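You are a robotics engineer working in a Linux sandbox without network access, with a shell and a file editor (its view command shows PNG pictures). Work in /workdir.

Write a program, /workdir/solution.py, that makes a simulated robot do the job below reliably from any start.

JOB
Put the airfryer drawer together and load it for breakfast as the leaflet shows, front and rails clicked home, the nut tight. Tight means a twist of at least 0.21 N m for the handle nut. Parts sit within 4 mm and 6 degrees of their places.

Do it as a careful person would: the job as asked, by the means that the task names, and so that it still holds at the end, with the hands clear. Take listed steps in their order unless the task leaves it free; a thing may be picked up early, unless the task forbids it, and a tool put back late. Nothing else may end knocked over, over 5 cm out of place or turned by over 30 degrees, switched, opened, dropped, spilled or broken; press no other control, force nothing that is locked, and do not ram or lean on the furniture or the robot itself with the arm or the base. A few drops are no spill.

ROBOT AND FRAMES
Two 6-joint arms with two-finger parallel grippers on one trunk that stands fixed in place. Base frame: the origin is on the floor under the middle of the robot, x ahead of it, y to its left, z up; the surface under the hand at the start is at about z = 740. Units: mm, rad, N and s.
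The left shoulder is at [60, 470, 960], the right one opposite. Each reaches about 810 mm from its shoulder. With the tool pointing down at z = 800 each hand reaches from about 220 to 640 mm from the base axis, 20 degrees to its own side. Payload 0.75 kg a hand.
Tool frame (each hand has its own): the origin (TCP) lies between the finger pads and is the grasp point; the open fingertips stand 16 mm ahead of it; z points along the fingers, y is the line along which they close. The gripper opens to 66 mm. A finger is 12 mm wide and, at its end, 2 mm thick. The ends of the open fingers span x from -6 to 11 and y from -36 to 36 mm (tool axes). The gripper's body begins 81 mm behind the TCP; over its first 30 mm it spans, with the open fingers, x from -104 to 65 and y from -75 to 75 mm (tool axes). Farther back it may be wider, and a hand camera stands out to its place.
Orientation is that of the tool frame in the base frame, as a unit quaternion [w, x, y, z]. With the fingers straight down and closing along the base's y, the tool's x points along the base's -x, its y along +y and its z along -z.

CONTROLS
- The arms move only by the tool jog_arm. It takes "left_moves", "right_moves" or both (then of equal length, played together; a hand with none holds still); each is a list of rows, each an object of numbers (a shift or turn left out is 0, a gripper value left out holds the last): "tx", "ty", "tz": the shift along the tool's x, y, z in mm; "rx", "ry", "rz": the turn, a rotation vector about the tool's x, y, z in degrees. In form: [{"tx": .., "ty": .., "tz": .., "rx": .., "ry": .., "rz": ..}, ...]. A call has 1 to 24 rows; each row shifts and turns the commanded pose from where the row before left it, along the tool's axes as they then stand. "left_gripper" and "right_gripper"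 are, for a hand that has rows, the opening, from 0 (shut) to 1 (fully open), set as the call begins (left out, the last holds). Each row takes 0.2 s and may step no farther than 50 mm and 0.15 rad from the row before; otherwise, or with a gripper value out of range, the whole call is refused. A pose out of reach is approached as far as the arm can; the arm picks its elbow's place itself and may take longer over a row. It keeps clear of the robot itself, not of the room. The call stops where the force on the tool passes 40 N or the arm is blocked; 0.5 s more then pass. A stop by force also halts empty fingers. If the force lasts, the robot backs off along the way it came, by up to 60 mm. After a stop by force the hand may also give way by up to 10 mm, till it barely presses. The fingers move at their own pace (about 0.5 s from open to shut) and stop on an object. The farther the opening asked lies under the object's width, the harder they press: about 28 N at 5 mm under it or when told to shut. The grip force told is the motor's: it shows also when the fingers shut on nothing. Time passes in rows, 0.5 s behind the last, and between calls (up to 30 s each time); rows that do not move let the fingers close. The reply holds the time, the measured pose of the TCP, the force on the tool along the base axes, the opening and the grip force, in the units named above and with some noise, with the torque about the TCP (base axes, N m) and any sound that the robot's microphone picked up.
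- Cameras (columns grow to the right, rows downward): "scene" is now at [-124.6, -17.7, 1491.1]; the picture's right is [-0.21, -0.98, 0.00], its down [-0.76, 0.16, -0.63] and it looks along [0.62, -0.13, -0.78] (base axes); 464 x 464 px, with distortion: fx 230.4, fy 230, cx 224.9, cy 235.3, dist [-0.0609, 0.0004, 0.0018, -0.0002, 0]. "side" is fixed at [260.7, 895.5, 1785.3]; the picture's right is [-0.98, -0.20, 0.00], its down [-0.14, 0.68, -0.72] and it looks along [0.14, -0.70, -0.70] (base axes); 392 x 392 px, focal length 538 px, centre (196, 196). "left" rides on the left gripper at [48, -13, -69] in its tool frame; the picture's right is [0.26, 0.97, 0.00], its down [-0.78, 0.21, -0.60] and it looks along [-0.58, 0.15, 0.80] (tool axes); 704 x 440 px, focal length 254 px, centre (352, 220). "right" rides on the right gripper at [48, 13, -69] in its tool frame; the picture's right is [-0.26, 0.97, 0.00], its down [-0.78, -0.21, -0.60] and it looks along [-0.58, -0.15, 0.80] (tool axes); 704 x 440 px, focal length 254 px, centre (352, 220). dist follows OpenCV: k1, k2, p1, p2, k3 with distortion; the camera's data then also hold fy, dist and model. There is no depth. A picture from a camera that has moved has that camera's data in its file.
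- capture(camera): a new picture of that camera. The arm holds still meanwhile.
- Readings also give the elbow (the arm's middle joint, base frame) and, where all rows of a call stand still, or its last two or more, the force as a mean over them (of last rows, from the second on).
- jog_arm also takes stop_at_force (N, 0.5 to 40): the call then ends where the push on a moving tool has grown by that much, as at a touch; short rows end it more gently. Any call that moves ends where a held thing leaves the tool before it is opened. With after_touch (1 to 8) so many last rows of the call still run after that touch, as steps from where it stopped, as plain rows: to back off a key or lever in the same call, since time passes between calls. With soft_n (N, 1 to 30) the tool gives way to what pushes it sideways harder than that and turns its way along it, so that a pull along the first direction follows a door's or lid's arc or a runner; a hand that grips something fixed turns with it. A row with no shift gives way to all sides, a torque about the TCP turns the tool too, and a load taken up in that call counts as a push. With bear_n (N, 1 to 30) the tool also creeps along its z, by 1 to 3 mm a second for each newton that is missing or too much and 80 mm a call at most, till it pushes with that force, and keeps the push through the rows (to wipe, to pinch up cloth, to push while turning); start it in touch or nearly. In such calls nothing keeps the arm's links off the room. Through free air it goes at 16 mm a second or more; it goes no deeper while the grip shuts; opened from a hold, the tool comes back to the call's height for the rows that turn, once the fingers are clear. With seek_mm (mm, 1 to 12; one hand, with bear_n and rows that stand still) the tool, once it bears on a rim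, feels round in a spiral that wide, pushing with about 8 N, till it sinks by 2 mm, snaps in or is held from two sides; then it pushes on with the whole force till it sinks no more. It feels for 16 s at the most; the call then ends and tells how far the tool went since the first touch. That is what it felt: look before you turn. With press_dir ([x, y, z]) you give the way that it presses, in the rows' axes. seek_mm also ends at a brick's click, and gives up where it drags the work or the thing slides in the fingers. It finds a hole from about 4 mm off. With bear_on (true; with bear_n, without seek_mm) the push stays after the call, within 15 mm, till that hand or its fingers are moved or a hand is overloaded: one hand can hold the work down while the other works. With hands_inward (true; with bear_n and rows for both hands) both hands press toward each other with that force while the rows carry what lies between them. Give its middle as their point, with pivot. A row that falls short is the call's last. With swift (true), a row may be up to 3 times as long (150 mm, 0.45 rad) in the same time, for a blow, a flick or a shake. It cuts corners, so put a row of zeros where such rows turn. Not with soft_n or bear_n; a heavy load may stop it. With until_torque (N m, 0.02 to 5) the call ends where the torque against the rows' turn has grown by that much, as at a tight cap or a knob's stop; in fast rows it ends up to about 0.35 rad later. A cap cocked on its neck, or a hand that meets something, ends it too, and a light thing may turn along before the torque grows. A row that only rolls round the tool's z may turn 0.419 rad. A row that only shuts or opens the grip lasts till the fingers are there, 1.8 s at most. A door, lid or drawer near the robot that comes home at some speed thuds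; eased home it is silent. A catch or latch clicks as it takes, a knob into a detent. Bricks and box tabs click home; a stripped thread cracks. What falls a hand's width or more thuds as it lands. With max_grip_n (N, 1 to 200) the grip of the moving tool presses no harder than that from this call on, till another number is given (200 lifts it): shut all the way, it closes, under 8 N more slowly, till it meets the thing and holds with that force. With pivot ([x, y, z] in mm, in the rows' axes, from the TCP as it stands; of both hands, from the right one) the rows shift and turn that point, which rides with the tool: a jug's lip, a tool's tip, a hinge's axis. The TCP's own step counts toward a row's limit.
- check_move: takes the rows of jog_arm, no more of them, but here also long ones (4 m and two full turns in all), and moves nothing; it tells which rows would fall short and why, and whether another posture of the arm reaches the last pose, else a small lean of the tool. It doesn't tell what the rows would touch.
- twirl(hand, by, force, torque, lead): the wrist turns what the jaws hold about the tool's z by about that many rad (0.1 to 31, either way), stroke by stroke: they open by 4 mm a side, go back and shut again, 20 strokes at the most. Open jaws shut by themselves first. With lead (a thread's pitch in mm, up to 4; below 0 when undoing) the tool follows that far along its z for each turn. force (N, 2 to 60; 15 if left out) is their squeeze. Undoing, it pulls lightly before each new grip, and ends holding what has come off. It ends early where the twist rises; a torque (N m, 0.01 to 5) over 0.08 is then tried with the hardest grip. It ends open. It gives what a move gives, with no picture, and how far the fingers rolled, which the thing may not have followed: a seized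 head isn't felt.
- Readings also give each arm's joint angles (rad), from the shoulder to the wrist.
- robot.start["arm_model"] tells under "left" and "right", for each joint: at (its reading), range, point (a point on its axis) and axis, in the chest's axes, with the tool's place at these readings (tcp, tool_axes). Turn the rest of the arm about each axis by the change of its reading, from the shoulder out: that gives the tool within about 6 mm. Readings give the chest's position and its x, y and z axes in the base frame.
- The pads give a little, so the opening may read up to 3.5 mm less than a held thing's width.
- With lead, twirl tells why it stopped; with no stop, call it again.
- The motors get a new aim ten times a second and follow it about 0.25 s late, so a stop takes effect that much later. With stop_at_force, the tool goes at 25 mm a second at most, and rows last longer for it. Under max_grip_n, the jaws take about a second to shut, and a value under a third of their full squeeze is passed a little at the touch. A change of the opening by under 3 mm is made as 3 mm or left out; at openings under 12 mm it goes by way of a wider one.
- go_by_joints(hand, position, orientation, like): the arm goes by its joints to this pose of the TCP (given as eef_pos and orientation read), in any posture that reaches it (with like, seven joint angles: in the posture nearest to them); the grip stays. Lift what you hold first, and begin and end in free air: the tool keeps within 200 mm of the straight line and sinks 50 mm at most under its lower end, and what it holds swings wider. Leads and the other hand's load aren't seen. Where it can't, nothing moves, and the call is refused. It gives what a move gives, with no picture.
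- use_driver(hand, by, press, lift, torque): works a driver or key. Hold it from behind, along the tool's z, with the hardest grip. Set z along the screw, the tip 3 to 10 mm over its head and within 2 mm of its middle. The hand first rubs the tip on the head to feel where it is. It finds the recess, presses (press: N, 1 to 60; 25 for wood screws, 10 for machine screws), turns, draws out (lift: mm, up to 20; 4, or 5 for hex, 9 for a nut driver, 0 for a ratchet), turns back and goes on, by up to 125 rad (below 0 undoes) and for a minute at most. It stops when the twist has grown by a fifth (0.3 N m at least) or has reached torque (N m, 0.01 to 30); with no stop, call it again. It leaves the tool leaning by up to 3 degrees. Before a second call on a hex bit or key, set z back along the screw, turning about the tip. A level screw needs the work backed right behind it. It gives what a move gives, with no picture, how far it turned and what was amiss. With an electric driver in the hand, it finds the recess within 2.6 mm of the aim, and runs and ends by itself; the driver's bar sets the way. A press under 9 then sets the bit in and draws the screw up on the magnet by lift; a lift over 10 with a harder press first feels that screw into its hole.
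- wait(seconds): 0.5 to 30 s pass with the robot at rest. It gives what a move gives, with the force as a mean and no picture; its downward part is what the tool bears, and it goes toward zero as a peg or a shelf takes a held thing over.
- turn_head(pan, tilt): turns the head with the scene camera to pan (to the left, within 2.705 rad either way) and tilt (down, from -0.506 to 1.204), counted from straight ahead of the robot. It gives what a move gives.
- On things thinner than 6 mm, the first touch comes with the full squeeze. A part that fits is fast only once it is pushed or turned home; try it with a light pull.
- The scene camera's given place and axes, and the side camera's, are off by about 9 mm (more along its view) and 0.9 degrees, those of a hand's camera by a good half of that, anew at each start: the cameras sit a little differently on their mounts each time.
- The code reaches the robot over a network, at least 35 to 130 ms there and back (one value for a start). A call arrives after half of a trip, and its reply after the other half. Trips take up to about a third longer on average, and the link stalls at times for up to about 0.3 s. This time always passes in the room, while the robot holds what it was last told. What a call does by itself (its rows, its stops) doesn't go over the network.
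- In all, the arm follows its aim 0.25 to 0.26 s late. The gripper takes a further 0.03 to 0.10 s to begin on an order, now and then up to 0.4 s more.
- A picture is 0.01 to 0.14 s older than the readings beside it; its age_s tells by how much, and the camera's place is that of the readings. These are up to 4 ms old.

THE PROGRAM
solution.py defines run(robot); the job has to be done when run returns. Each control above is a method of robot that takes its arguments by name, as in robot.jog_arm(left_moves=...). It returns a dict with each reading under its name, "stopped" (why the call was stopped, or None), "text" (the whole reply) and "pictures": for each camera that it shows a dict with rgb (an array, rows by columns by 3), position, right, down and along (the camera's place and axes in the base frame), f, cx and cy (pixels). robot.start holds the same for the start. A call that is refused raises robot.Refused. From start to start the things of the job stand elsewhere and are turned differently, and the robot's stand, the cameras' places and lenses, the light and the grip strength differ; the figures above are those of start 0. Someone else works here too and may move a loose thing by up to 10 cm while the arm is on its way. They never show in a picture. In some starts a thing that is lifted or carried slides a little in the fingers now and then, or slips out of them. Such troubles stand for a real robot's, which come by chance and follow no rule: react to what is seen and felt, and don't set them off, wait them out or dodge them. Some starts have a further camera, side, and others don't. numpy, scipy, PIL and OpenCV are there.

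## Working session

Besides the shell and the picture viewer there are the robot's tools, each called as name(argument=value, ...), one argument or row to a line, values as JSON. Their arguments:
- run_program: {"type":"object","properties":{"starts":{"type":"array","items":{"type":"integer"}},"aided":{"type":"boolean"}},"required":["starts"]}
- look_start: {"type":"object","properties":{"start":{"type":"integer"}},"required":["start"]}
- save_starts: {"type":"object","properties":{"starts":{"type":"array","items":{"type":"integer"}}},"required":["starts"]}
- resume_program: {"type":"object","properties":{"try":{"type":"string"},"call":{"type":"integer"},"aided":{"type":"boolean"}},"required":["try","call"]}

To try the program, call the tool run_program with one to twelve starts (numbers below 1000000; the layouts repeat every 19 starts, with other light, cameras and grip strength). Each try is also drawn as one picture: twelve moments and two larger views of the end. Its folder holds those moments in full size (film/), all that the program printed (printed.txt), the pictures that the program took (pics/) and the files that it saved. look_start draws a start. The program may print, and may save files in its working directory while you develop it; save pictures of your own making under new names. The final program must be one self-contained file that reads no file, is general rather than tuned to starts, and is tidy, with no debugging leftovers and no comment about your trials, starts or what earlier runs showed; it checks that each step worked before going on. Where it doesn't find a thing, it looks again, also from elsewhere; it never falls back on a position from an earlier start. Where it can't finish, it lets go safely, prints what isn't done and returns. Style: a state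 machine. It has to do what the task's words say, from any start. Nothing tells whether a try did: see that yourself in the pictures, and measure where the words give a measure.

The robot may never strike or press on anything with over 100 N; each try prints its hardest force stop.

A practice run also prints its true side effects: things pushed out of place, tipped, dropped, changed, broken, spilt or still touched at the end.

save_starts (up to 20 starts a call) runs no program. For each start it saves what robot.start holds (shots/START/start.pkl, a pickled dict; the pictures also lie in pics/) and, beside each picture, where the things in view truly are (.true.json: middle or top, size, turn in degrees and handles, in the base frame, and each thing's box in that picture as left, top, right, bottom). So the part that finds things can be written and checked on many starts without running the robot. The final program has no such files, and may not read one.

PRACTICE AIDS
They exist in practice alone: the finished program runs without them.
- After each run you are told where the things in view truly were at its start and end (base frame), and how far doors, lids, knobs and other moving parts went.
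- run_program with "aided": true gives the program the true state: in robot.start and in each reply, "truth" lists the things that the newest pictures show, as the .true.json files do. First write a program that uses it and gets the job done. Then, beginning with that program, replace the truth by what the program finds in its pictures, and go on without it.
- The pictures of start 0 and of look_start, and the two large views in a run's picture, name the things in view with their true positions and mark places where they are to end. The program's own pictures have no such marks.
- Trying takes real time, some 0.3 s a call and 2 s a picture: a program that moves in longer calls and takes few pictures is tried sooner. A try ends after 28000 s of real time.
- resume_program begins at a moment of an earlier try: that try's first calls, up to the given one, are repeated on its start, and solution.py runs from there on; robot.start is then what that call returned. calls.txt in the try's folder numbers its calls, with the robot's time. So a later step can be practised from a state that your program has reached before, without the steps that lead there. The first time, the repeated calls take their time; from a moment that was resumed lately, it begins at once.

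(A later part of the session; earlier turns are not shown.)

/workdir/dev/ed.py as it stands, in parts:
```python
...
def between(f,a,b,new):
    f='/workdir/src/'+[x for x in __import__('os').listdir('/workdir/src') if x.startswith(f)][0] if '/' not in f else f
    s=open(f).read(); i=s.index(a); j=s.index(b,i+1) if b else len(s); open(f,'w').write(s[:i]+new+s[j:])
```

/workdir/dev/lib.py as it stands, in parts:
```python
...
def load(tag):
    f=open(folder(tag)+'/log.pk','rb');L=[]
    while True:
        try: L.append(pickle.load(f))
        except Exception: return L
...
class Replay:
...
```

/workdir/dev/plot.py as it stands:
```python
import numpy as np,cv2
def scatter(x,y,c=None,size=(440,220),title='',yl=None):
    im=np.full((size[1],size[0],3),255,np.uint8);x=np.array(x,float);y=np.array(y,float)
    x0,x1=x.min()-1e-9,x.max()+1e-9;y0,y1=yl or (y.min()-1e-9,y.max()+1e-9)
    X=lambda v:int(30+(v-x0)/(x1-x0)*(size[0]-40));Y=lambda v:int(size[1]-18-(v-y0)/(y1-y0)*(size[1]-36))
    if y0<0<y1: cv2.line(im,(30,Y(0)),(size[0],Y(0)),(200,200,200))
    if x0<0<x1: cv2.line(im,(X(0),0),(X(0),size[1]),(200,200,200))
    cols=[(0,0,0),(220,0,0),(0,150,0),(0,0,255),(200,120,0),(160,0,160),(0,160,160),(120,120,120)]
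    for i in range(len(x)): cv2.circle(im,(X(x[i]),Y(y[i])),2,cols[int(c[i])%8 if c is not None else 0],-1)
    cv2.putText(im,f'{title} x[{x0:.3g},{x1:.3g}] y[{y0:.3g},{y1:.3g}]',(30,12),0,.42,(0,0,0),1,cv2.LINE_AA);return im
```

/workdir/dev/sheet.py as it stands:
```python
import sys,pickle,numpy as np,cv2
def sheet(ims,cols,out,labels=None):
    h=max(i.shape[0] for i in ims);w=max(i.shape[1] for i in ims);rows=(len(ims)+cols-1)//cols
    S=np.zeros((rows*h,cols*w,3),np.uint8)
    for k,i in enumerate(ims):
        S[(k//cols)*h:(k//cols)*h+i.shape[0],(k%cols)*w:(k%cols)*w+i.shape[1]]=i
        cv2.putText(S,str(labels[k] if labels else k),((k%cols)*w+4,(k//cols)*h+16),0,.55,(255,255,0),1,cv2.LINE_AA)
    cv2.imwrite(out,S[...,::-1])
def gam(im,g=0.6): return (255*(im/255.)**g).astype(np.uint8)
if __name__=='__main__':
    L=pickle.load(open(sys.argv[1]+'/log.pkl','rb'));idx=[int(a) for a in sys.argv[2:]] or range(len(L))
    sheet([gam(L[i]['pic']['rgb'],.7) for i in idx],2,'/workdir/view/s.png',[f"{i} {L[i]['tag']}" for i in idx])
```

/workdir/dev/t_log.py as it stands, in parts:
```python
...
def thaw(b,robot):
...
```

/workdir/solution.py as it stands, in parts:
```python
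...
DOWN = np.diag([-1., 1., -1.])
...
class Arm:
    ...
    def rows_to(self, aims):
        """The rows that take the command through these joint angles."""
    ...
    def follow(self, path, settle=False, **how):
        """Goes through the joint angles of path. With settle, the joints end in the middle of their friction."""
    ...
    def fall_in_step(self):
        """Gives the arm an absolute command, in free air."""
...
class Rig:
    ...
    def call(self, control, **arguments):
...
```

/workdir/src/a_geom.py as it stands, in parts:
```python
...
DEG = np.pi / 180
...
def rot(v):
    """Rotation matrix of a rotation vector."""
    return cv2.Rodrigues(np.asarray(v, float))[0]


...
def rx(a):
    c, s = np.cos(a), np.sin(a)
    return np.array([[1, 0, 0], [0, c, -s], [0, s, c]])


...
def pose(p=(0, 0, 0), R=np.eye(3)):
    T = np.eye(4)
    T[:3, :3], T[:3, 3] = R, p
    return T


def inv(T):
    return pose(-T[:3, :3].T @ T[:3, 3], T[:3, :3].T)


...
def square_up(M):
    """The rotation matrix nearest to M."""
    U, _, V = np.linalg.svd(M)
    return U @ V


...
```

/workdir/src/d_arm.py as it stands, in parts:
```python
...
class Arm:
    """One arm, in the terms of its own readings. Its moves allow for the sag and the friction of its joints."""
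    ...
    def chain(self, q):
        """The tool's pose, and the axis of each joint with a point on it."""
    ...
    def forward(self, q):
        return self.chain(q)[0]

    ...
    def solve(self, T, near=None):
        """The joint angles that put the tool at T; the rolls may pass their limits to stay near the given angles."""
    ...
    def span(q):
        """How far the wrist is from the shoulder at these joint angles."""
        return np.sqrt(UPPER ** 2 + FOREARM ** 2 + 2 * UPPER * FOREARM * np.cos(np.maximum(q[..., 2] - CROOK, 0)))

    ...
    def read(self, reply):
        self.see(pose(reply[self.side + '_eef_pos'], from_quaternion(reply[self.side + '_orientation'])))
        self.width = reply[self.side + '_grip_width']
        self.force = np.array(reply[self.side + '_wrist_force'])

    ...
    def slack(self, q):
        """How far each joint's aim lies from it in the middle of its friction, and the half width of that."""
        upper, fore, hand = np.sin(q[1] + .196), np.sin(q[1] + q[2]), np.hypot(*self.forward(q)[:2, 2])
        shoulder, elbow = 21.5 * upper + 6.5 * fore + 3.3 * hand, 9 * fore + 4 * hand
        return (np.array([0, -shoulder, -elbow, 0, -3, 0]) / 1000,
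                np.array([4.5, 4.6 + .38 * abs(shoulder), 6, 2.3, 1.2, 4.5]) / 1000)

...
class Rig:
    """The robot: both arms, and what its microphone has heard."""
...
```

```bash
cd /workdir; cat src/f_sight.py; cat dev/servo3.py dev/lib.py dev/show.py dev/tr.sh dev/seeks.py
```

```text
# ---------------------------------------------------------------- pictures and the edges in them

BINS = 16

# Colours by their brightness and the logarithms of red over green and green over blue, all beside the board's white.
COLOURS = {'dark': lambda light, red, yellow: (light < .58) & (np.hypot(red, yellow) < .2),
           'black': lambda light, red, yellow: (light < .33) & (np.hypot(red, yellow) < .25),
           'charcoal': lambda light, red, yellow: (light < .38) & (np.hypot(red + .03, yellow + .05) < .11),
           'slate': lambda light, red, yellow: (light < .95) & (np.hypot(red + .03, yellow + .06) < .1),
           'grey': lambda light, red, yellow: np.hypot(red + .02, yellow + .03) < .13,
           'red': lambda light, red, yellow: (red > .6) & (yellow < .33),
           'pink': lambda light, red, yellow: (red > .3) & (red < .65) & (yellow > -.02) & (yellow < .25),
           'orange': lambda light, red, yellow: (red > .4) & (yellow > .42),
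           'teal': lambda light, red, yellow: red < -.45}


class Picture:
    def __init__(self, data, camera):
        self.camera, self.rgb = camera, np.asarray(data['rgb'])
        self.smooth = cv2.GaussianBlur(self.rgb.astype(np.float32), (0, 0), .6)
        self.size = np.array(self.rgb.shape[1::-1])
        self.focal = np.array([data['f'], data.get('fy', data['f'])])
        self.middle = np.array([data['cx'], data['cy']]) - .5
        self.bend = data.get('dist')
        grey = self.smooth.mean(2)
        self.grain = max(1.2, 4 * float(np.median(np.abs(grey[1:] - grey[:-1]))))
        self.blind, self._gaps, self._masks = None, None, {}

    def project(self, X):
        """Pixels of points in the camera's frame."""
        xy = X[..., :2] / np.maximum(X[..., 2:], 1.)
        if self.bend is not None:
            k1, k2, p1, p2 = self.bend[:4]
            x, y = np.clip(xy[..., 0], -1.6, 1.6), np.clip(xy[..., 1], -1.6, 1.6)
            r2 = x * x + y * y
            k = 1 + r2 * (k1 + r2 * k2)
            xy = np.stack([x * k + 2 * p1 * x * y + p2 * (r2 + 2 * x * x), y * k + 2 * p2 * x * y + p1 * (r2 + 2 * y * y)], -1)
        return xy * self.focal + self.middle

    def within(self, uv, border=3):
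        return np.all((uv > border) & (uv < self.size - 1 - border), -1)

    def colour_at(self, uv):
        uv = np.clip(np.round(uv).astype(int), 0, self.size - 1)
        return self.smooth[uv[..., 1], uv[..., 0]]

    def free(self, uv):
        """Whether pixels lie in the picture and outside its blind spots."""
        if self.blind is None:
            return self.within(uv)
        pixel = np.clip(uv + .5, 0, self.size - 1).astype(int)
        return self.within(uv) & ~self.blind[pixel[..., 1], pixel[..., 0]]

    def shows(self, colour, uv, slack=0):
        """Whether there is a colour at pixels, or within slack of them."""
        if (colour, slack) not in self._masks:
            rgb = (self.smooth + 2) / self.camera.white
            mask = COLOURS[colour](rgb.mean(2), np.log(rgb[..., 0] / rgb[..., 1]), np.log(rgb[..., 1] / rgb[..., 2]))
            if colour == 'grey':
                mask &= self.gaps.min(0) < 9
            self._masks[colour, slack] = cv2.dilate(mask.astype(np.uint8), np.ones((2 * slack + 1,) * 2)) > 0
        pixel = np.clip(uv + .5, 0, self.size - 1).astype(int)
        return self._masks[colour, slack][pixel[..., 1], pixel[..., 0]]

    def edges_across(self, uv, normal, tone, reach):
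        """For each pixel, the places along its normal where an edge crosses, and how clear each is."""
        s = np.arange(-reach - 1, reach + 1.01, .5)
        profile = 0
        for aside in (-1.5, 0, 1.5):
            p = ((uv + aside * normal[:, ::-1] * [-1, 1])[:, None] + s[:, None] * normal[:, None]).astype(np.float32)
            profile = profile + cv2.remap(self.smooth, p, None, cv2.INTER_LINEAR, borderMode=cv2.BORDER_REPLICATE) / 3
        step = profile[:, 2:] - profile[:, :-2]
        light = step.mean(2)
        hue = np.linalg.norm(step - light[..., None], axis=2)
        g = np.hypot(np.where(light * tone[:, None] > 0, .3 * light, light), .8 * hue)
        before, here, after = g[:, :-2], g[:, 1:-1], g[:, 2:]
        place = s[2:-2] + .5 * np.clip(.5 * (before - after) / np.minimum(before - 2 * here + after, -1e-6), -.5, .5)
        contrast = here / (self.grain + .04 * profile[:, 2:-2].mean(2))
        return place, ((here > before) & (here >= after)) * contrast ** 2 / (1 + contrast ** 2)

    @property
    def gaps(self):
        """Each pixel's distance to the next edge: by the way to its light side, then by its direction alone."""
        if self._gaps is None:
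            dx, dy = (cv2.Sobel(self.smooth, cv2.CV_32F, *way, scale=.125) for way in ((1, 0), (0, 1)))
            best = np.argmax(dx * dx + dy * dy, 2)[..., None]
            scale = 100 / (self.grain + .04 * self.smooth.mean(2))
            dx, dy = (np.take_along_axis(d, best, 2)[..., 0] * scale for d in (dx, dy))
            edge = cv2.Canny(*(np.clip(d, -3e4, 3e4).astype(np.int16) for d in (dx, dy)), 90, 140, L2gradient=True) > 0
            turn = np.arctan2(dy, dx) * BINS / (2 * np.pi)
            gaps = [cv2.distanceTransform((~(edge & (np.abs(wrap(turn - b, BINS)) < .9))).astype(np.uint8), cv2.DIST_L2, 3)
                    for b in range(BINS)]
            self._gaps = np.minimum(gaps + [np.minimum(gaps[b], gaps[b - BINS // 2]) for b in range(BINS)], 60)
        return self._gaps

    def match(self, edges, poses, blur):
        """How well edges lie on the picture's own, for each of many poses of their frame in the camera's."""
        scores = []
        for T in np.array_split(poses.astype(np.float32), len(poses) // 2000 + 1):
            turn = T[:, :3, :3].transpose(0, 2, 1)
            X = edges.point.astype(np.float32) @ turn + T[:, None, :3, 3]
            across = np.cross(X, edges.along.astype(np.float32) @ turn)
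            across *= np.sign(np.sum(across * (edges.out.astype(np.float32) @ turn), -1, keepdims=True))
            way = np.round(np.arctan2(across[..., 1], across[..., 0]) * BINS / (2 * np.pi)).astype(int)
            layer = np.where(edges.tone == 0, BINS + way % BINS, (way + (edges.tone > 0) * (BINS // 2)) % BINS)
            uv = self.project(X)
            pixel = np.clip(uv + .5, 0, self.size - 1).astype(int)
            near = np.exp(-.5 * np.square(self.gaps[layer, pixel[..., 1], pixel[..., 0]] / blur))
            scores.append(np.where(self.free(uv), near, .35) @ edges.weight / edges.weight.sum())
        return np.concatenate(scores)


class Edges:
    """Samples of edges in some frame: each one's point, direction, way out of the part, tone and weight."""

    def __init__(self, point, along, out, tone, weight):
        self.point, self.along, self.out, self.tone, self.weight = point, along, out, tone, weight

    def __len__(self):
        return len(self.point)

    def pick(self, chosen):
        return Edges(self.point[chosen], self.along[chosen], self.out[chosen], self.tone[chosen], self.weight[chosen])

    def thinned(self, most):
        """At most so many samples of equal weight."""
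        total = np.cumsum(self.weight)
        if len(self) <= most:
            return self
        few = self.pick(np.searchsorted(total, (np.arange(most) + .5) / most * total[-1]))
        few.weight = np.full(most, total[-1] / most)
        return few

    def moved(self, T):
        return Edges(apply(T, self.point), self.along @ T[:3, :3].T, self.out @ T[:3, :3].T, self.tone, self.weight)

    @staticmethod
    def joined(many):
        return Edges(*(np.concatenate([getattr(e, key) for e in many]) for key in ('point', 'along', 'out', 'tone', 'weight')))


def edges_of(shape, eye, focal):
    """The edges that a shape shows to an eye in its frame, weighted by their length in pixels."""
    view = eye - shape.point
    first, second = np.sum(unit(view) * shape.n1, 1), np.sum(unit(view) * shape.n2, 1)
    mark = shape.sharp < 0
    crease = (first > 0) & (second > 0) & (shape.sharp > 0)
    pixels = focal * shape.length * np.linalg.norm(np.cross(unit(view), shape.along), axis=1) / np.linalg.norm(view, axis=1)
    edges = Edges(shape.point, shape.along, shape.n1 * ~mark[:, None] + shape.n2, np.where(crease, 0, shape.tone),
                  np.where(crease, shape.sharp, 1) * shape.weight * np.minimum(pixels, 8) / 8)
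    edges = edges.pick(np.where(mark, first > .15, crease | (first * second < 0)))
    return edges.pick(~shape.hides(eye, edges.point))


def finger_edges(width, eye):
    """The edges of both fingers in the tool's frame, but for the inner ones of a finger that turns its face away."""
    rows = []
    for k in (1, -1):
        for n, (a, b, out) in enumerate(FINGER_EDGES):
            if n == 2 or k * eye[1] < width / 2 - 8:
                for t in np.linspace(.04, .96, 5 if n == 0 else 14):
                    rows.append(np.r_[(a + (b - a) * t + [0, width / 2, 0]) * [1, k, 1], unit(b - a) * [1, k, 1], out])
    rows = np.array(rows)
    return Edges(rows[:, :3], rows[:, 3:6], rows[:, 6:], np.full(len(rows), -1), np.ones(len(rows)))


class Trace:
    """The edges of one frame in one picture, as the filter now has them, and the picture's edges beside them."""

    def __init__(self, picture, frame, edges, reach=0):
        C, room = picture.camera.T, edges.moved(frame.T)
        X = apply(inv(C), room.point)
        uv = picture.project(X)
        along = unit(picture.project(X + .1 * room.along @ C[:3, :3]) - uv)
        normal = along[:, ::-1] * [-1, 1]
        normal *= np.sign(np.sum(normal * (picture.project(X + .1 * room.out @ C[:3, :3]) - uv), 1) + 1e-12)[:, None]
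        slope = picture.focal[0] / X[:, 2:] * np.c_[normal, -np.sum(normal * X[:, :2], 1) / X[:, 2]] @ C[:3, :3].T
        self.J, self.weight, self.uv = np.c_[slope, np.cross(room.point - CENTRE, slope)], edges.weight, uv
        self.G = frame.motion() - picture.camera.motion()
        if reach:
            self.place, self.clear = picture.edges_across(uv, normal, edges.tone, reach)

    def doubt(self, P):
        """By how many pixels the edges may be off."""
        return np.sqrt(np.average(np.sum(self.J @ (self.G @ P @ self.G.T) * self.J, 1), weights=self.weight))

    def pull(self, shift, blur):
        """Where the picture's edges draw each sample from the given shift, and how surely."""
        off = self.place - shift[:, None]
        near = self.clear * np.exp(-.5 * np.square(off / blur))
        total = near.sum(1)
        return shift + (near * off).sum(1) / (total + 1e-9), total / (total + .15)


def fit(known, picture, edges, start=None, doubt=None):
    """Updates the filter so that the edges of some frames lie on the picture's; tells what share of each does."""
    prior, frames = known.x.copy(), list(edges)
    if start is not None:
        known.x = start.copy()
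    blurs = np.array([np.clip(doubt or Trace(picture, f, edges[f]).doubt(known.P), 1.2, 7) for f in frames])
    while True:
        traces = [Trace(picture, f, edges[f], int(2.5 * b + 1.5)) for f, b in zip(frames, blurs)]
        G = np.vstack([t.G for t in traces])
        cross = known.P @ G.T
        S, linear, shift = G @ cross, G @ (known.x - prior), np.zeros(len(G))
        for _ in range(4):
            H, b, support = np.zeros((len(G), len(G))), np.zeros(len(G)), {}
            for k, (frame, trace, blur) in enumerate(zip(frames, traces, blurs)):
                own = slice(6 * k, 6 * k + 6)
                target, sure = trace.pull(trace.J @ shift[own], blur)
                support[frame] = float(np.average(sure, weights=trace.weight))
                weight = sure * trace.weight / blur ** 2 / (1 + trace.weight.sum() / 150)
                H[own, own], b[own] = trace.J.T @ (trace.J * weight[:, None]), trace.J.T @ (weight * target)
            gain = np.linalg.inv(np.eye(len(G)) + H @ S)
            change = cross @ (gain @ (b + H @ linear))
            shift = G @ change - linear
        known.x = prior + change
        if blurs.max() <= .8:
            P = known.P - cross @ gain @ H @ cross.T
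            known.P = (P + P.T) / 2
            return support
        blurs = np.maximum(blurs * .72, .8)
"""Collects (start, side, q before, aims, q after, t) for all plain jog calls."""
from lib import *
out=[]
for d in sorted(glob.glob('/workdir/runs/028*')):
    tag=d.split('/')[-1];R=Replay(tag);rig=Rig(R);A=rig.arms;held={s:None for s in A};aim={s:None for s in A};state_ns={int(f.split('_')[-1][:-3]) for f in glob.glob(d+'/state_[0-9]*.pk')}
    for n,c,a,r,S in R.log[1:]:
        if S is not None and (any(v is None for v in aim.values()) or n%7==0):
            job=thaw(S,R)
            for s in A: aim[s]=job.world.rig.arms[s].aim.copy()
        q0={s:A[s].q.copy() for s in A}
        if c=='capture':
            s=a['camera']
            if s in A:
                p=r['pictures'][s];C=pose(p['position'],square_up(np.c_[p['right'],p['down'],p['along']]));A[s].see(C@inv(job.world.hands[s].mount)) if 'job' in dir() else None
                out.append((tag[-3:],n,s,'still',q0[s],None,A[s].q.copy(),aim[s]))
            continue
        for s in A:
            if s+'_eef_pos' in r: A[s].read(r)
        if c=='go_by_joints': aim[a['hand']]=None;continue
        s='left' if 'left_moves' in a else 'right'
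        if r.get('stopped') or 'bear_n' in a or aim[s] is None: aim[s]=None;continue
        T=A[s].forward(aim[s]);aims=[aim[s]]
        for row in a[s+'_moves']:
            v=np.array([row.get(k,0) for k in('tx','ty','tz','rx','ry','rz')]);T=T@pose(v[:3],rot(v[3:]*DEG));aims.append(A[s].solve(T,aims[-1]))
        aim[s]=aims[-1];out.append((tag[-3:],n,s,'grip' if s+'_gripper' in a else 'move',q0[s],np.array(aims),A[s].q.copy(),aim[s]))
pickle.dump(out,open('/tmp/servo.pk','wb'));print(len(out))
import glob,sys,pickle,time,json
sys.path.insert(0,'/workdir/dev')
for _f in sorted(glob.glob('/workdir/src/*.py')): exec(compile(open(_f).read(),_f,'exec'),globals())
from sheet import sheet,gam
np.set_printoptions(precision=2,suppress=True,linewidth=170)
def overlay(w,pic,z=1,ctr=None,size=None,g=.7,fingers=False,things=None):
    im=gam(pic.rgb,g);size=size or tuple(int(v*z) for v in pic.size);ctr=pic.size/2-.5 if ctr is None else ctr;o=np.array(size)/2-.5-z*np.array(ctr)
    im=cv2.warpAffine(im,np.array([[z,0,o[0]],[0,z,o[1]]],float),size,flags=cv2.INTER_CUBIC);C=inv(pic.camera.T)
    for t in (w.things if things is None else things):
        e=w.in_view(pic,t)
        if not len(e): continue
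        for p in pic.project(apply(C@t.T,e.point)): cv2.circle(im,tuple(((p*z+o)*16).astype(int)),12,(0,255,0),-1,cv2.LINE_AA,4)
    if fingers:
        for h in w.hands.values():
            if h.camera is pic.camera:
                for s,T in h.bodies()[:2]:
                    X=apply(C@T,s.skin)
                    for p in pic.project(X[X[:,2]>5]): cv2.circle(im,tuple((np.clip(p*z+o,-99,3000)*16).astype(int)),12,(255,0,255),-1,cv2.LINE_AA,4)
    return im
exec(open('/workdir/dev/t_log.py').read())
np.set_printoptions(precision=2,suppress=True,linewidth=170)
def folder(tag): return sorted(glob.glob(f'/workdir/runs/*{tag}'))[-1]
def load(tag):
    f=open(folder(tag)+'/log.pk','rb');L=[]
    while True:
        try: L.append(pickle.load(f))
        except Exception: return L
def truth_of(start):
    out={}
    for c in ('scene','side','left','right'):
        try: T=json.load(open(f'/workdir/shots/{start%19}/pics/000_{c}.true.json'))['things']
        except Exception: continue
        for t in T: out[t['name'],tuple(t['centre'])]=t
    return list(out.values())
class Replay:
    Refused=ValueError
    def __init__(s,tag): s.log=load(tag);s.start=s.log[0][3];s.k=0
    def set(s,r): s.r=dict(r,pictures={k:dict(v,rgb=cv2.imdecode(v['rgb'],1)) for k,v in r['pictures'].items()});return list(r['pictures'])[0]
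    def until_capture(s,w):
        while True:
            s.k+=1
            if s.k>=len(s.log): return None
            n,c,a,r,S=s.log[s.k]
            if c=='capture': return s.set(r)
            for a in w.rig.arms.values(): a.read(r)
    def capture(s,camera): return s.r
    def captures(s): return [e[0] for e in s.log if e[1]=='capture']
    def at(s,n):
        """World as it was before capture n, and that picture."""
        e=[e for e in s.log if e[0]==n and e[1]=='capture'][0];s.job=thaw(e[4],s);w=s.job.world;name=s.set(e[3])
        return w,w.take(w.hands.get(name))
def state(tag,n):
    R=Replay(tag);return thaw(open(folder(tag)+f'/state_{n}.pk','rb').read(),R),R
def pp(T): return f'({T[0,3]:.0f},{T[1,3]:.0f},{yaw_of(T)/DEG:.0f})'
def true_at(R,n,name):
    return [(e[0],t['centre'],t['yaw'],t['tilt']) for e in R.log if e[0]==n for t in e[3].get('truth',[]) if t['name']==TN[name]]
"""show.py tag n n ... : pictures with the state after tracking them (-b: before, -r raw, -z=part: zoom on the part)"""
from lib import *
a=[x for x in sys.argv[2:] if not x.startswith('-')];R=Replay(sys.argv[1]);C=R.captures();ims=[];lab=[]
Z=[x[3:] for x in sys.argv if x.startswith('-z=')]
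if not a: print(C);sys.exit()
for n in map(int,a):
    n=max(c for c in C if c<=n);w,p=R.at(n)
    if '-b' not in sys.argv: seen=track(w,p);print(n,' '.join(f'{t.name}:{v.share:.2f}/{v.amount:.0f}' for t,v in seen.items()))
    things=[] if '-r' in sys.argv else None
    if Z:
        t=R.job.plan.part if Z[0]=='plan' else getattr(w,Z[0]);X=apply(inv(p.camera.T),t.middle);z=np.clip(130/(t.shape.radius*254/X[2]),1,4)
        ims.append(overlay(w,p,z,p.project(X),(470,340),g=.6,things=things))
    else: ims.append(overlay(w,p,1.,g=.6,things=things))
    lab.append(n)
sheet(ims,3 if Z else 2,'/workdir/view/s.png',lab)
# tr.sh tag from to
awk -v a=$2 -v b=$3 '{n=substr($1,2,length($1)-2)+0; if (n>=a && n<=b) print}' $(ls -d /workdir/runs/*$1 | tail -1)/trace.txt | sed -e 's/  */ /g' -e 's/\[ /[/g' -e 's/; the commanded pose.*//' -e 's/, real.*//' | cut -c1-${4:-210}
"""seeks.py run part : the last look before each seek, the seek, and the look after"""
import sys,glob,re
for d in sorted(glob.glob(f'/workdir/runs/{sys.argv[1]}*')):
    L=open(d+'/trace.txt').read().split('\n');part=None;pre=''
    for i,l in enumerate(L):
        m=re.search(r'== fit_in (.*?) \(',l)
        if m: part=m[1]
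        s=lambda l:re.sub(r' +',' ',re.search(r'seat (\[.*?\] rot\[.*?\])',l)[1]).replace('[ ','[') if 'seat [' in l else ''
        if 'seek [' in l and part==sys.argv[2]:
            post=next(x for x in L[i:] if 'seat [' in x);j=L.index(post);why=re.sub(r'.*hand\): ','',L[i-1])[:22] if 'jog_arm' in L[i-1] else ''
            print(d[-3:],l.split(']')[0][1:],pre,l.split('seek')[1].strip()[1:-1],why,'CLICK' if 'click' in L[i-1] else '','>',s(post),'FAIL' if '!!' in L[j+1] else '')
        if 'seat [' in l: pre=s(l)
```

```bash
cd /workdir/dev; export OMP_NUM_THREADS=1 OPENBLAS_NUM_THREADS=1; ls -la /tmp/servo.pk; cat > /tmp/s4.py <<'E'
from lib import *
D=pickle.load(open('/tmp/servo.pk','rb'))
arm={s:Arm(None,s) for s in('left','right')}
# show the raw history of a descent
k=0
for d in D:
    if d[0]=='201' and 255<=d[1]<=285:
        t,n,s,kind,q0,aims,q1,aim=d
        if aim is None: print(n,s[0],kind,'none');continue
        sag,band=arm[s].slack(q1)
        print(n,s[0],kind,0 if aims is None else len(aims)-1,'dq',np.round((q1-q0)*1000,1),'e/band',np.round((aim-q1-sag)/band,1), '' if aims is None else ('daim',np.round((aims[-1]-aims[0])*1000,1)))
E
PYTHONPATH=. python3 /tmp/s4.py; sh tr.sh 028_start201 255 300
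```

```text
-rw-r--r-- 1 agent agent 4354623 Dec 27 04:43 /tmp/servo.pk
[259] closed 27.2 [0. -0. -0.3] rot[-0. 0.2 -0. ]
[261] look r pan:0.85/36 nut:0.70/35 rail:0.80/65 grip [0.5 0.5 -2.9] rot[0.1 4.1 0.1] w27.2
[261] == fit_in nut (530 s
[264] look r board:0.82/30 pan:0.76/35 front:0.76/50 nut:0.76/34 handle:0.80/51 seat [11.6 -0.2 20.6] rot[-0.8 1.3 -0.5] grip [0.3 0.6 -2.9] rot[0.7 5. 0.1] w27.2
[264] vagueness 1.55
[267] look l pan:0.80/32 front:0.61/61 plate:0.77/81 handle:0.75/43 seat [10.6 0.1 21.6] rot[-0.8 1.4 -0.4]
[268] look r board:0.85/28 pan:0.76/34 front:0.75/49 nut:0.74/36 handle:0.79/50 seat [11.2 -1.1 21.5] rot[-0.9 1.3 -0.5] grip [0.3 0.6 -2.9] rot[0.7 5. 0.1] w27.2
[272] look l pan:0.80/30 front:0.62/52 plate:0.77/79 handle:0.74/40 seat [-0. -1.1 13.1] rot[-0.2 0. -0.2]
[273] look r board:0.83/26 pan:0.80/36 front:0.78/57 nut:0.77/35 handle:0.78/50 seat [0.9 -1.9 13. ] rot[-0. -0.8 -0.3] grip [0.2 0.5 -2.5] rot[0.5 4.2 -0.1] w27.2
[277] look l pan:0.79/30 front:0.62/53 plate:0.77/79 handle:0.73/40 seat [-0.4 1.7 10.8] rot[0.3 0.1 -0.1]
[278] look r board:0.84/26 pan:0.81/36 front:0.77/55 nut:0.78/34 handle:0.80/44 seat [-0.3 0.7 10.6] rot[0. 0.1 -0. ] grip [0.2 0.5 -2.5] rot[0.7 4.4 -0.1] w27.2
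[280] seek [[0.0, 0.7, 0.0]]
[281] look r pan:0.80/36 front:0.78/57 nut:0.75/34 handle:0.77/51 seat [-0.3 -1.9 4.3] rot[-0.6 0.4 -0.1] grip [0.2 0.5 -2.2] rot[0.5 4.3 -0. ] w27.2
[281] !! fit_in: the nut did not go home
[281] == recover (577 s
[283] look r pan:0.81/37 front:0.79/57 nut:0.75/34 handle:0.78/48 seat [-0.4 -2. 4.3] rot[-0.5 0.3 -0.1] grip [0.2 0.4 -2.2] rot[0.4 4.2 0. ] w27.2
[285] look r board:0.85/29 pan:0.82/35 front:0.81/66 nut:0.76/34 handle:0.81/43 seat [2.6 -2.3 27.7] rot[0.3 1.2 0.8] grip [0.1 0.4 -2.4] rot[0.1 5.4 0.2] w27.2
[285] == think_again (583 s
[285] == fit_in nut (583 s
[287] look r board:0.85/27 pan:0.77/35 front:0.80/54 nut:0.74/35 handle:0.79/55 seat [15.1 -2.4 16.5] rot[0.3 -1.6 0.1] grip [0.2 0.3 -2.3] rot[-0.8 4.2 -0.2] w27.2
[287] vagueness 2.04
[289] look l pan:0.79/32 front:0.61/59 plate:0.77/82 handle:0.73/41 seat [14.7 -1.3 16.6] rot[0.4 -1.5 0.1]
[290] look r board:0.84/28 pan:0.77/34 front:0.80/55 nut:0.76/34 handle:0.79/53 seat [15.2 -2.2 16.5] rot[0.3 -1.5 0.1] grip [0.2 0.3 -2.3] rot[-0.8 4.2 -0.2] w27.2
[294] look l pan:0.79/31 front:0.63/53 plate:0.77/82 handle:0.73/40 seat [0.8 0.2 11.4] rot[0.1 -0.2 -0.1]
[295] look r board:0.85/27 pan:0.82/36 front:0.78/57 nut:0.77/34 handle:0.79/47 seat [0.8 -0.4 12.4] rot[-0.6 -0. 0. ] grip [0.2 0.4 -2.3] rot[0.1 4.2 -0.2] w27.2
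[297] look l pan:0.80/31 front:0.61/52 plate:0.77/82 handle:0.74/40 seat [-0.3 0.4 11.5] rot[0.2 -0.1 0.2]
[298] look r board:0.85/27 pan:0.83/36 front:0.78/56 nut:0.78/34 handle:0.80/46 seat [0.2 -0.3 11.5] rot[0. 0. 0.2] grip [0.2 0.4 -2.3] rot[0.2 4.3 -0.2] w27.2
[300] seek [[-0.4, 0.6, 0.0]]Traceback (most recent call last):
  File "/tmp/s4.py", line 1, in <module>
    from lib import *
  File "/workdir/dev/lib.py", line 3, in <module>
    for _f in sorted(glob.glob('/workdir/src/*.py')): exec(compile(open(_f).read(),_f,'exec'),globals())
                                                      ~~~~^^^^^^^^^^^^^^^^^^^^^^^^^^^^^^^^^^^^^^^^^^^^^^
  File "/workdir/src/a_geom.py", line 5, in <module>
    import cv2
ModuleNotFoundError: No module named 'cv2'
```

```bash
cd /workdir/dev; export OMP_NUM_THREADS=1 OPENBLAS_NUM_THREADS=1; cat > /tmp/s5.py <<'E'
from lib import *
R=Replay('028_start201');rig=Rig(R);A=rig.arms['right']
np.set_printoptions(precision=4)
for n,c,a,r,S in R.log:
    if n in(277,278,279,280,281,282): print(n,c,{k:v for k,v in r.items() if k.startswith('right')} if c!='capture' else {k:v for k,v in list(r['pictures'].values())[0].items() if k!='rgb'},[k for k in r if not k.startswith(('right','left'))])
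print(R.log[280][3]['text'])
E
PYTHONPATH=.:$PYTHONPATH python3 /tmp/s5.py; cat servo1.py | head -30
```

```text
277 capture {'position': array([ 313.5,  256.3, 1039.9]), 'right': array([-0.6636,  0.5343, -0.5236]), 'down': array([ 0.7086,  0.6735, -0.2108]), 'along': array([ 0.24  , -0.5108, -0.8255]), 'f': 254.5, 'cx': 352.0, 'cy': 220.0, 'age_s': 0.102} ['stopped', 'text', 'taken', 'truth', 'pictures']
278 capture {'position': array([270. ,  57.4, 918.5]), 'right': array([ 0.4431,  0.8964, -0.0145]), 'down': array([ 0.6293, -0.2995,  0.7171]), 'along': array([ 0.6385, -0.3268, -0.6968]), 'f': 254.5, 'cx': 352.0, 'cy': 220.0, 'age_s': 0.098} ['stopped', 'text', 'taken', 'truth', 'pictures']
279 jog_arm {'right_eef_pos': [324.2, 30.4, 854.2], 'right_orientation': [0.073, 0.098, 0.992, -0.033], 'right_wrist_force': [0.7, 0.3, 3.8], 'right_wrist_torque': [-0.1, 0.02, 0.11], 'right_grip_width': 27.2, 'right_grip_force': 33.2, 'right_joint angles': [1.141, 0.899, 0.0, 0.836, -0.161, 1.424, 1.363], 'right_elbow': [172.8, -223.2, 1100.1], "right joints allow a turn about the tool's z of": [1.571, -4.363]} ['stopped', 'text', 'clock', 'chest position', 'chest axes', 'head pan, tilt', 'truth']
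280 jog_arm {'right_eef_pos': [324.4, 31.5, 851.9], 'right_orientation': [0.076, 0.098, 0.992, -0.029], 'right_wrist_force': [4.6, 11.4, 9.3], 'right_mean force': [1.02, 0.05, 8.93], 'right_wrist_torque': [-0.06, 0.14, 0.07], 'right_grip_width': 27.2, 'right_grip_force': 33.0, 'right_joint angles': [1.143, 0.899, 0.0, 0.845, -0.164, 1.408, 1.367], 'right_elbow': [172.8, -223.2, 1100.1], "right joints allow a turn about the tool's z of": [1.571, -4.363]} ['stopped', 'text', 'clock', 'the right tool went since the first touch', 'chest position', 'chest axes', 'head pan, tilt', 'truth']
281 capture {'position': array([270.5,  59.1, 912.1]), 'right': array([ 0.443 ,  0.8965, -0.0006]), 'down': array([ 0.6232, -0.3075,  0.719 ]), 'along': array([ 0.6445, -0.3189, -0.695 ]), 'f': 254.5, 'cx': 352.0, 'cy': 220.0, 'age_s': 0.084} ['stopped', 'text', 'taken', 'truth', 'pictures']
282 jog_arm {'right_eef_pos': [324.5, 31.6, 851.9], 'right_orientation': [0.076, 0.1, 0.992, -0.028], 'right_wrist_force': [4.1, 9.6, 9.2], 'right_wrist_torque': [-0.1, 0.09, 0.1], 'right_grip_width': 27.2, 'right_grip_force': 33.2, 'right_joint angles': [1.143, 0.897, 0.0, 0.848, -0.164, 1.403, 1.37], 'right_elbow': [173.1, -222.9, 1101.0]} ['stopped', 'text', 'clock', 'chest position', 'chest axes', 'head pan, tilt', 'truth']
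clock: 576.8
left_eef_pos: [332.6, 211.1, 970.7]
left_orientation: [-0.213, -0.159, 0.862, -0.432]
left_wrist_force: [0.0, 0.8, 0.0]
left_mean force: [-0.33, 0.02, -0.6]
left_wrist_torque: [0.03, 0.0, 0.02]
left_grip_width: 66.0
left_grip_force: 0.1
left_joint angles: [0.295, 0.099, 0.0, 2.094, 1.103, 1.241, 0.101]
left_elbow: [145.1, 444.1, 1253.1]
right_eef_pos: [324.4, 31.5, 851.9]
right_orientation: [0.076, 0.098, 0.992, -0.029]
right_wrist_force: [4.6, 11.4, 9.3]
right_mean force: [1.02, 0.05, 8.93]
right_wrist_torque: [-0.06, 0.14, 0.07]
right_grip_width: 27.2
right_grip_force: 33.0
right_joint angles: [1.143, 0.899, 0.0, 0.845, -0.164, 1.408, 1.367]
right_elbow: [172.8, -223.2, 1100.1]
right joints allow a turn about the tool's z of: [1.571, -4.363]
the right tool went since the first touch: [0.0, 0.7, 0.0]
chest position: [-0.1, 0.0, 960.1]
chest axes: [[1.0, 0.0, 0.0001], [0.0, 1.0, 0.0], [-0.0001, 0.0, 1.0]]
head pan, tilt: [0.028, 0.742]
from ex import *
from plot import *
from sheet import sheet
def jac(h,q):
    p,R=fk(h,q);J=np.zeros((6,6))
    for j in range(6):
        d=np.zeros(6);d[j]=1e-6;p2,R2=fk(h,q+d);J[:3,j]=(p2-p)/1e-6/1000;J[3:,j]=Rot.from_matrix(R2@R.T).as_rotvec()/1e-6
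    return J
def load(run):
    rows=[];g=-1
    for h,k,qc,r in pickle.load(open(run+'/servo.pkl','rb')):
        q=np.delete(r[h+'_joint angles'],2);qi=min(ik(h,r[h+'_eef_pos'],q2R(r[h+'_orientation'])),key=lambda x:np.abs(x-q).sum())
        tau=jac(h,qi).T@np.r_[r.get(h+'_mean force',r[h+'_wrist_force']),r[h+'_wrist_torque']];g+=k=='go'
        rows.append(dict(g=g,k=k,qc=qc,q=qi,qr=q,tau=tau,h=h,r=r))
    return rows
if __name__=='__main__':
    rows=load('/workdir/runs/007_start0')
    print((np.array([r['q']-r['qr'] for r in rows])*1e3).std(0))
    np.set_printoptions(precision=1)
    for a,b in zip(rows[:22],rows[1:23]): print(b['k'][0],'dc',(b['qc']-a['qc'])*1e3,'dq',(b['q']-a['q'])*1e3,'e',(b['qc']-b['q'])*1e3,'tau',b['tau'][:3])
    ims=[scatter([(r['qc'][j]-r['q'][j])*1e3 for r in rows],[r['tau'][j] for r in rows],[r['g'] for r in rows],title=f'j{j} tau vs e') for j in range(6)]
    ims+=[scatter([(b['q'][j]-a['q'][j])*1e3 for a,b in zip(rows,rows[1:]) if b['k']=='jog'],[b['tau'][j] for b in rows if b['k']=='jog'],[b['g'] for b in rows if b['k']=='jog'],title=f'j{j} tau vs move') for j in range(6)]
    sheet(ims,3,'/workdir/view/s.png',[' ']*12)
```

```bash
cd /workdir/dev; export OMP_NUM_THREADS=1 OPENBLAS_NUM_THREADS=1; cat > servo3.py <<'E'
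"""Collects all plain jog calls: start, n, side, kind, joint readings before/after, aims, torques, held."""
from lib import *
def jr(r,s):
    k=1 if s=='right' else -1
    return np.delete(r[s+'_joint angles'],2)*[k,1,1,k,1,k]
out=[];mounts=[]
for d in sorted(glob.glob('/workdir/runs/'+sys.argv[1]+'*')):
    tag=d.split('/')[-1];R=Replay(tag);rig=Rig(R);A=rig.arms;aim={s:None for s in A};last=R.start;job=None
    for n,c,a,r,S in R.log[1:]:
        if S is not None:
            job=thaw(S,R)
            for s in A: aim[s]=job.world.rig.arms[s].aim.copy() if job.world.rig.arms[s].in_step or 1 else None
        q0={s:A[s].q.copy() for s in A}
        if c=='capture':
            s=a['camera']
            if s in A:
                p=r['pictures'][s];C=pose(p['position'],square_up(np.c_[p['right'],p['down'],p['along']]))
                mounts.append((tag[-3:],s,between(job.world.hands[s].mount,inv(A[s].forward(A[s].q))@C)))
            continue
        for s in A:
            if s+'_eef_pos' in r: A[s].read(r)
        prev,last=last,r
        if c=='go_by_joints': aim[a['hand']]=None;continue
        s='left' if 'left_moves' in a else 'right'
        if r.get('stopped') or 'bear_n' in a or aim[s] is None: aim[s]=None;continue
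        T=A[s].forward(aim[s]);aims=[aim[s]]
        for row in a[s+'_moves']:
            v=np.array([row.get(k,0) for k in('tx','ty','tz','rx','ry','rz')]);T=T@pose(v[:3],rot(v[3:]*DEG));aims.append(A[s].solve(T,aims[-1]))
        aim[s]=aims[-1]
        T,ax,pt=A[s].chain(A[s].q);J=np.c_[np.cross(ax,T[:3,3]-pt)/1000,ax]
        tau=J@np.r_[r.get(s+'_mean force',r[s+'_wrist_force']),r[s+'_wrist_torque']]
        h=job.world.hands[s].held
        out.append(dict(tag=tag[-3:],n=n,s=s,kind='grip' if s+'_gripper' in a else 'move',q0=q0[s],j0=jr(prev,s),aims=np.array(aims),q=A[s].q.copy(),j=jr(r,s),tau=tau,held=h.name if h else None,step=job.world.rig.arms[s].in_step,dt=r['clock']-prev['clock']))
pickle.dump((out,mounts),open('/tmp/servo.pk','wb'));print(len(out))
E
python3 servo3.py 028
cat > /tmp/s6.py <<'E'
from lib import *
D,M=pickle.load(open('/tmp/servo.pk','rb'))
for t in('200','201','205','210'):
  for s in('left','right'):
    m=np.array([x[2] for x in M if x[0]==t and x[1]==s])*[1,1,1,1000,1000,1000];print(t,s,np.median(m,0),m.std(0))
d=np.array([x['j']-x['q'] for x in D])*1000;print('j-q',np.median(d,0),d.std(0))
for t in('200','201','205','210'):
  for s in('left','right'):
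    d=np.array([x['j']-x['q'] for x in D if x['tag']==t and x['s']==s and Arm.span(x['q'])<560])*1000;print(t,s,'j-q',np.median(d,0),d.std(0))
E
PYTHONPATH=.:$PYTHONPATH python3 /tmp/s6.py; cat plot.py
```

```text
5906
200 left [ 0.02 -0.02 -0.15  0.24 -0.21 -0.34] [0.23 0.28 0.17 1.31 0.91 0.73]
200 right [ 0.06  0.13  0.93  0.05  0.53 -0.18] [0.5  0.49 0.25 1.12 1.1  0.82]
201 left [-0.22 -0.19 -0.11 -0.32 -0.04  0.34] [0.23 0.35 0.23 0.94 1.01 0.85]
201 right [ 0.24  0.78  0.21 -0.24 -0.05  0.37] [0.52 0.46 0.29 1.39 1.31 0.86]
205 left [ 0.24 -0.21 -0.13 -0.44 -0.16 -1.94] [0.23 0.23 0.18 1.16 0.96 1.75]
205 right [ 0.23 -0.18  0.23  0.23 -0.17 -1.02] [0.48 0.68 0.2  1.4  1.1  0.95]
210 left [-0.27 -0.06 -0.03 -0.71 -0.22  2.12] [0.27 0.33 0.19 1.35 1.54 0.99]
210 right [-0.33  0.41  0.28 -0.55 -1.01  1.63] [0.46 0.57 0.29 1.62 1.35 1.37]
j-q [ 0.02  0.22 -0.23 -0.19  0.37  0.06] [0.76 1.03 1.67 2.33 1.64 2.6 ]
200 left j-q [ 0.09  0.31 -0.45  0.25  0.4   1.01] [1.25 1.1  1.27 4.58 2.13 4.61]
200 right j-q [-0.03  0.3  -0.15  0.1  -0.02 -0.91] [1.03 1.05 1.29 2.58 1.42 2.8 ]
201 left j-q [ 0.16  0.41 -0.09 -0.39  0.19  1.35] [1.02 0.8  0.93 5.11 1.58 4.96]
201 right j-q [-0.11  0.29 -0.34  0.18  0.59 -0.9 ] [0.85 0.81 1.28 2.26 1.47 2.28]
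205 left j-q [ 0.06  0.31 -0.39 -0.27  0.63  0.91] [0.73 0.82 1.13 1.59 1.37 1.65]
205 right j-q [-0.2   0.3   0.06 -0.01  0.27 -0.93] [0.78 0.92 1.39 2.11 1.53 2.18]
210 left j-q [-0.09  0.21 -0.23 -0.18  0.49  0.89] [0.8  0.93 1.38 3.1  1.51 3.16]
210 right j-q [ 0.07  0.24 -0.2   0.23  0.54 -0.99] [0.68 0.99 1.55 1.89 1.61 1.9 ]
import numpy as np,cv2
def scatter(x,y,c=None,size=(440,220),title='',yl=None):
    im=np.full((size[1],size[0],3),255,np.uint8);x=np.array(x,float);y=np.array(y,float)
    x0,x1=x.min()-1e-9,x.max()+1e-9;y0,y1=yl or (y.min()-1e-9,y.max()+1e-9)
    X=lambda v:int(30+(v-x0)/(x1-x0)*(size[0]-40));Y=lambda v:int(size[1]-18-(v-y0)/(y1-y0)*(size[1]-36))
    if y0<0<y1: cv2.line(im,(30,Y(0)),(size[0],Y(0)),(200,200,200))
    if x0<0<x1: cv2.line(im,(X(0),0),(X(0),size[1]),(200,200,200))
    cols=[(0,0,0),(220,0,0),(0,150,0),(0,0,255),(200,120,0),(160,0,160),(0,160,160),(120,120,120)]
    for i in range(len(x)): cv2.circle(im,(X(x[i]),Y(y[i])),2,cols[int(c[i])%8 if c is not None else 0],-1)
    cv2.putText(im,f'{title} x[{x0:.3g},{x1:.3g}] y[{y0:.3g},{y1:.3g}]',(30,12),0,.42,(0,0,0),1,cv2.LINE_AA);return im
```

```bash
cd /workdir/dev; export OMP_NUM_THREADS=1 OPENBLAS_NUM_THREADS=1; cat > /tmp/s6.py <<'E'
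from lib import *
from plot import *
D,M=pickle.load(open('/tmp/servo.pk','rb'))
arm={s:Arm(None,s) for s in('left','right')}
X=[x for x in D if x['tag']=='201' and x['s']=='right' and x['step'] and x['kind']=='move' and Arm.span(x['q'])<585]
print(len(X))
ims=[]
for j in range(6):
    e=[(x['aims'][-1]-x['j']-arm[x['s']].slack(x['q'])[0])[j]*1e3 for x in X]
    ims.append(scatter(e,[x['tau'][j] for x in X],[x['held'] is not None for x in X],title=f'j{j} tau vs e'))
for j in range(6):
    Y=[x for x in X if len(x['aims'])>=4]
    e=[(x['aims'][-2]-x['j']-arm[x['s']].slack(x['q'])[0])[j]*1e3 for x in Y]
    ims.append(scatter([np.clip((x['j']-x['j0'])[j]*1e3,-40,40) for x in Y],e,[x['held'] is not None for x in Y],title=f'j{j} e(presettle) vs dq'))
sheet(ims,3,'/workdir/view/s.png',[' ']*12)
E
PYTHONPATH=.:$PYTHONPATH python3 /tmp/s6.py
```

```text
75
```

View /workdir/view/s.png

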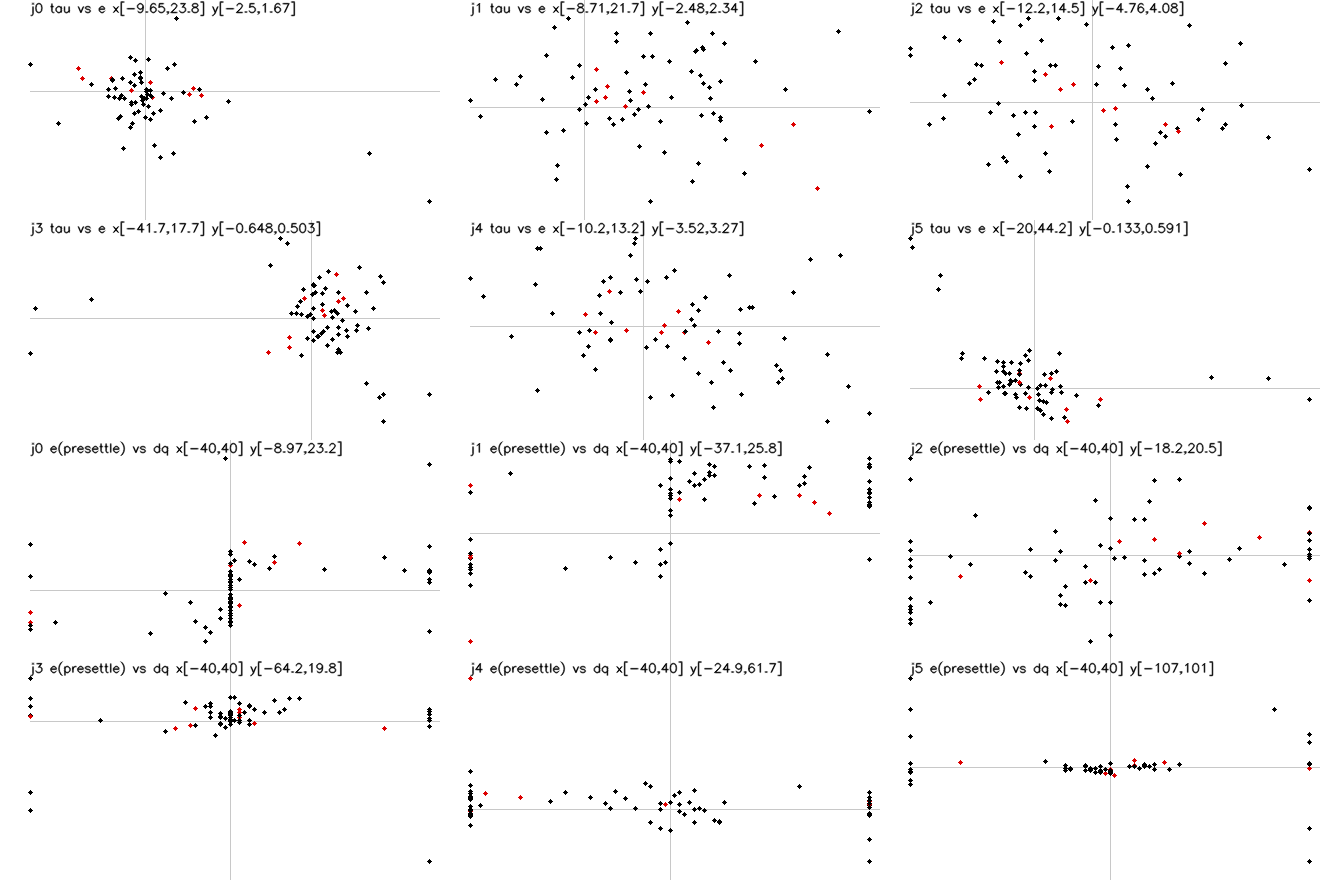

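```bash
cd /workdir/dev; cat build.py; cat > t_stair.py <<'E'
import pickle
def run(robot):
    rig=Rig(robot);out=[]
    for side,P in (('left',(450,430,1100)),):
        a=rig.arms[side];a.follow(list(np.linspace(a.q,a.solve(pose(P,DOWN)),12)[1:]))
    a=rig.arms['right']
    for P,tilt in(((324,30,1000),8),((380,-120,950),0)):
        q=a.solve(pose(P,rx(tilt*DEG)@DOWN));a.follow(list(np.linspace(a.q,q,12)[1:]),settle=True);a.fall_in_step();mid=a.aim.copy()
        amp=np.array([12,26,16,9,9,12])/1000
        for u in [*np.linspace(0,1,7),None,None,*np.linspace(1,-1,15),None,None,*np.linspace(-1,1,15),None,0,None]:
            if u is None: r=rig.call('wait',seconds=3.)
            else: r=rig.call('jog_arm',right_moves=a.rows_to([mid+u*amp]))
            out.append((P,u,a.aim-mid,a.q-mid+a.slack(q)[0],np.delete(r['right_joint angles'],2)-mid+a.slack(q)[0],a.slack(q)[1],r['right_wrist_force'],r['clock']))
    pickle.dump(out,open('stair.pk','wb'))
E
cat ../src/*.py t_stair.py > ../solution.py; head -12 ../src/a_geom.py
```

```text
"""python3 dev/build.py [test]  -> solution.py (with dev/t_<test>.py appended)"""
import sys,glob
def source(): return '\n\n'.join(open(f).read() for f in sorted(glob.glob('/workdir/src/*.py')))
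if __name__=='__main__':
    s=source()
    for a in sys.argv[1:]: s+='\n\n'+open(f'/workdir/dev/t_{a}.py').read()
    open('/workdir/solution.py','w').write(s);compile(s,'s','exec');print(s.count('\n'),'lines')
import contextlib
import heapq
import itertools

import cv2
import numpy as np
from scipy.spatial import ConvexHull
from scipy.spatial.transform import Rotation

DEG = np.pi / 180
EX, EY, UP = np.eye(3)
```

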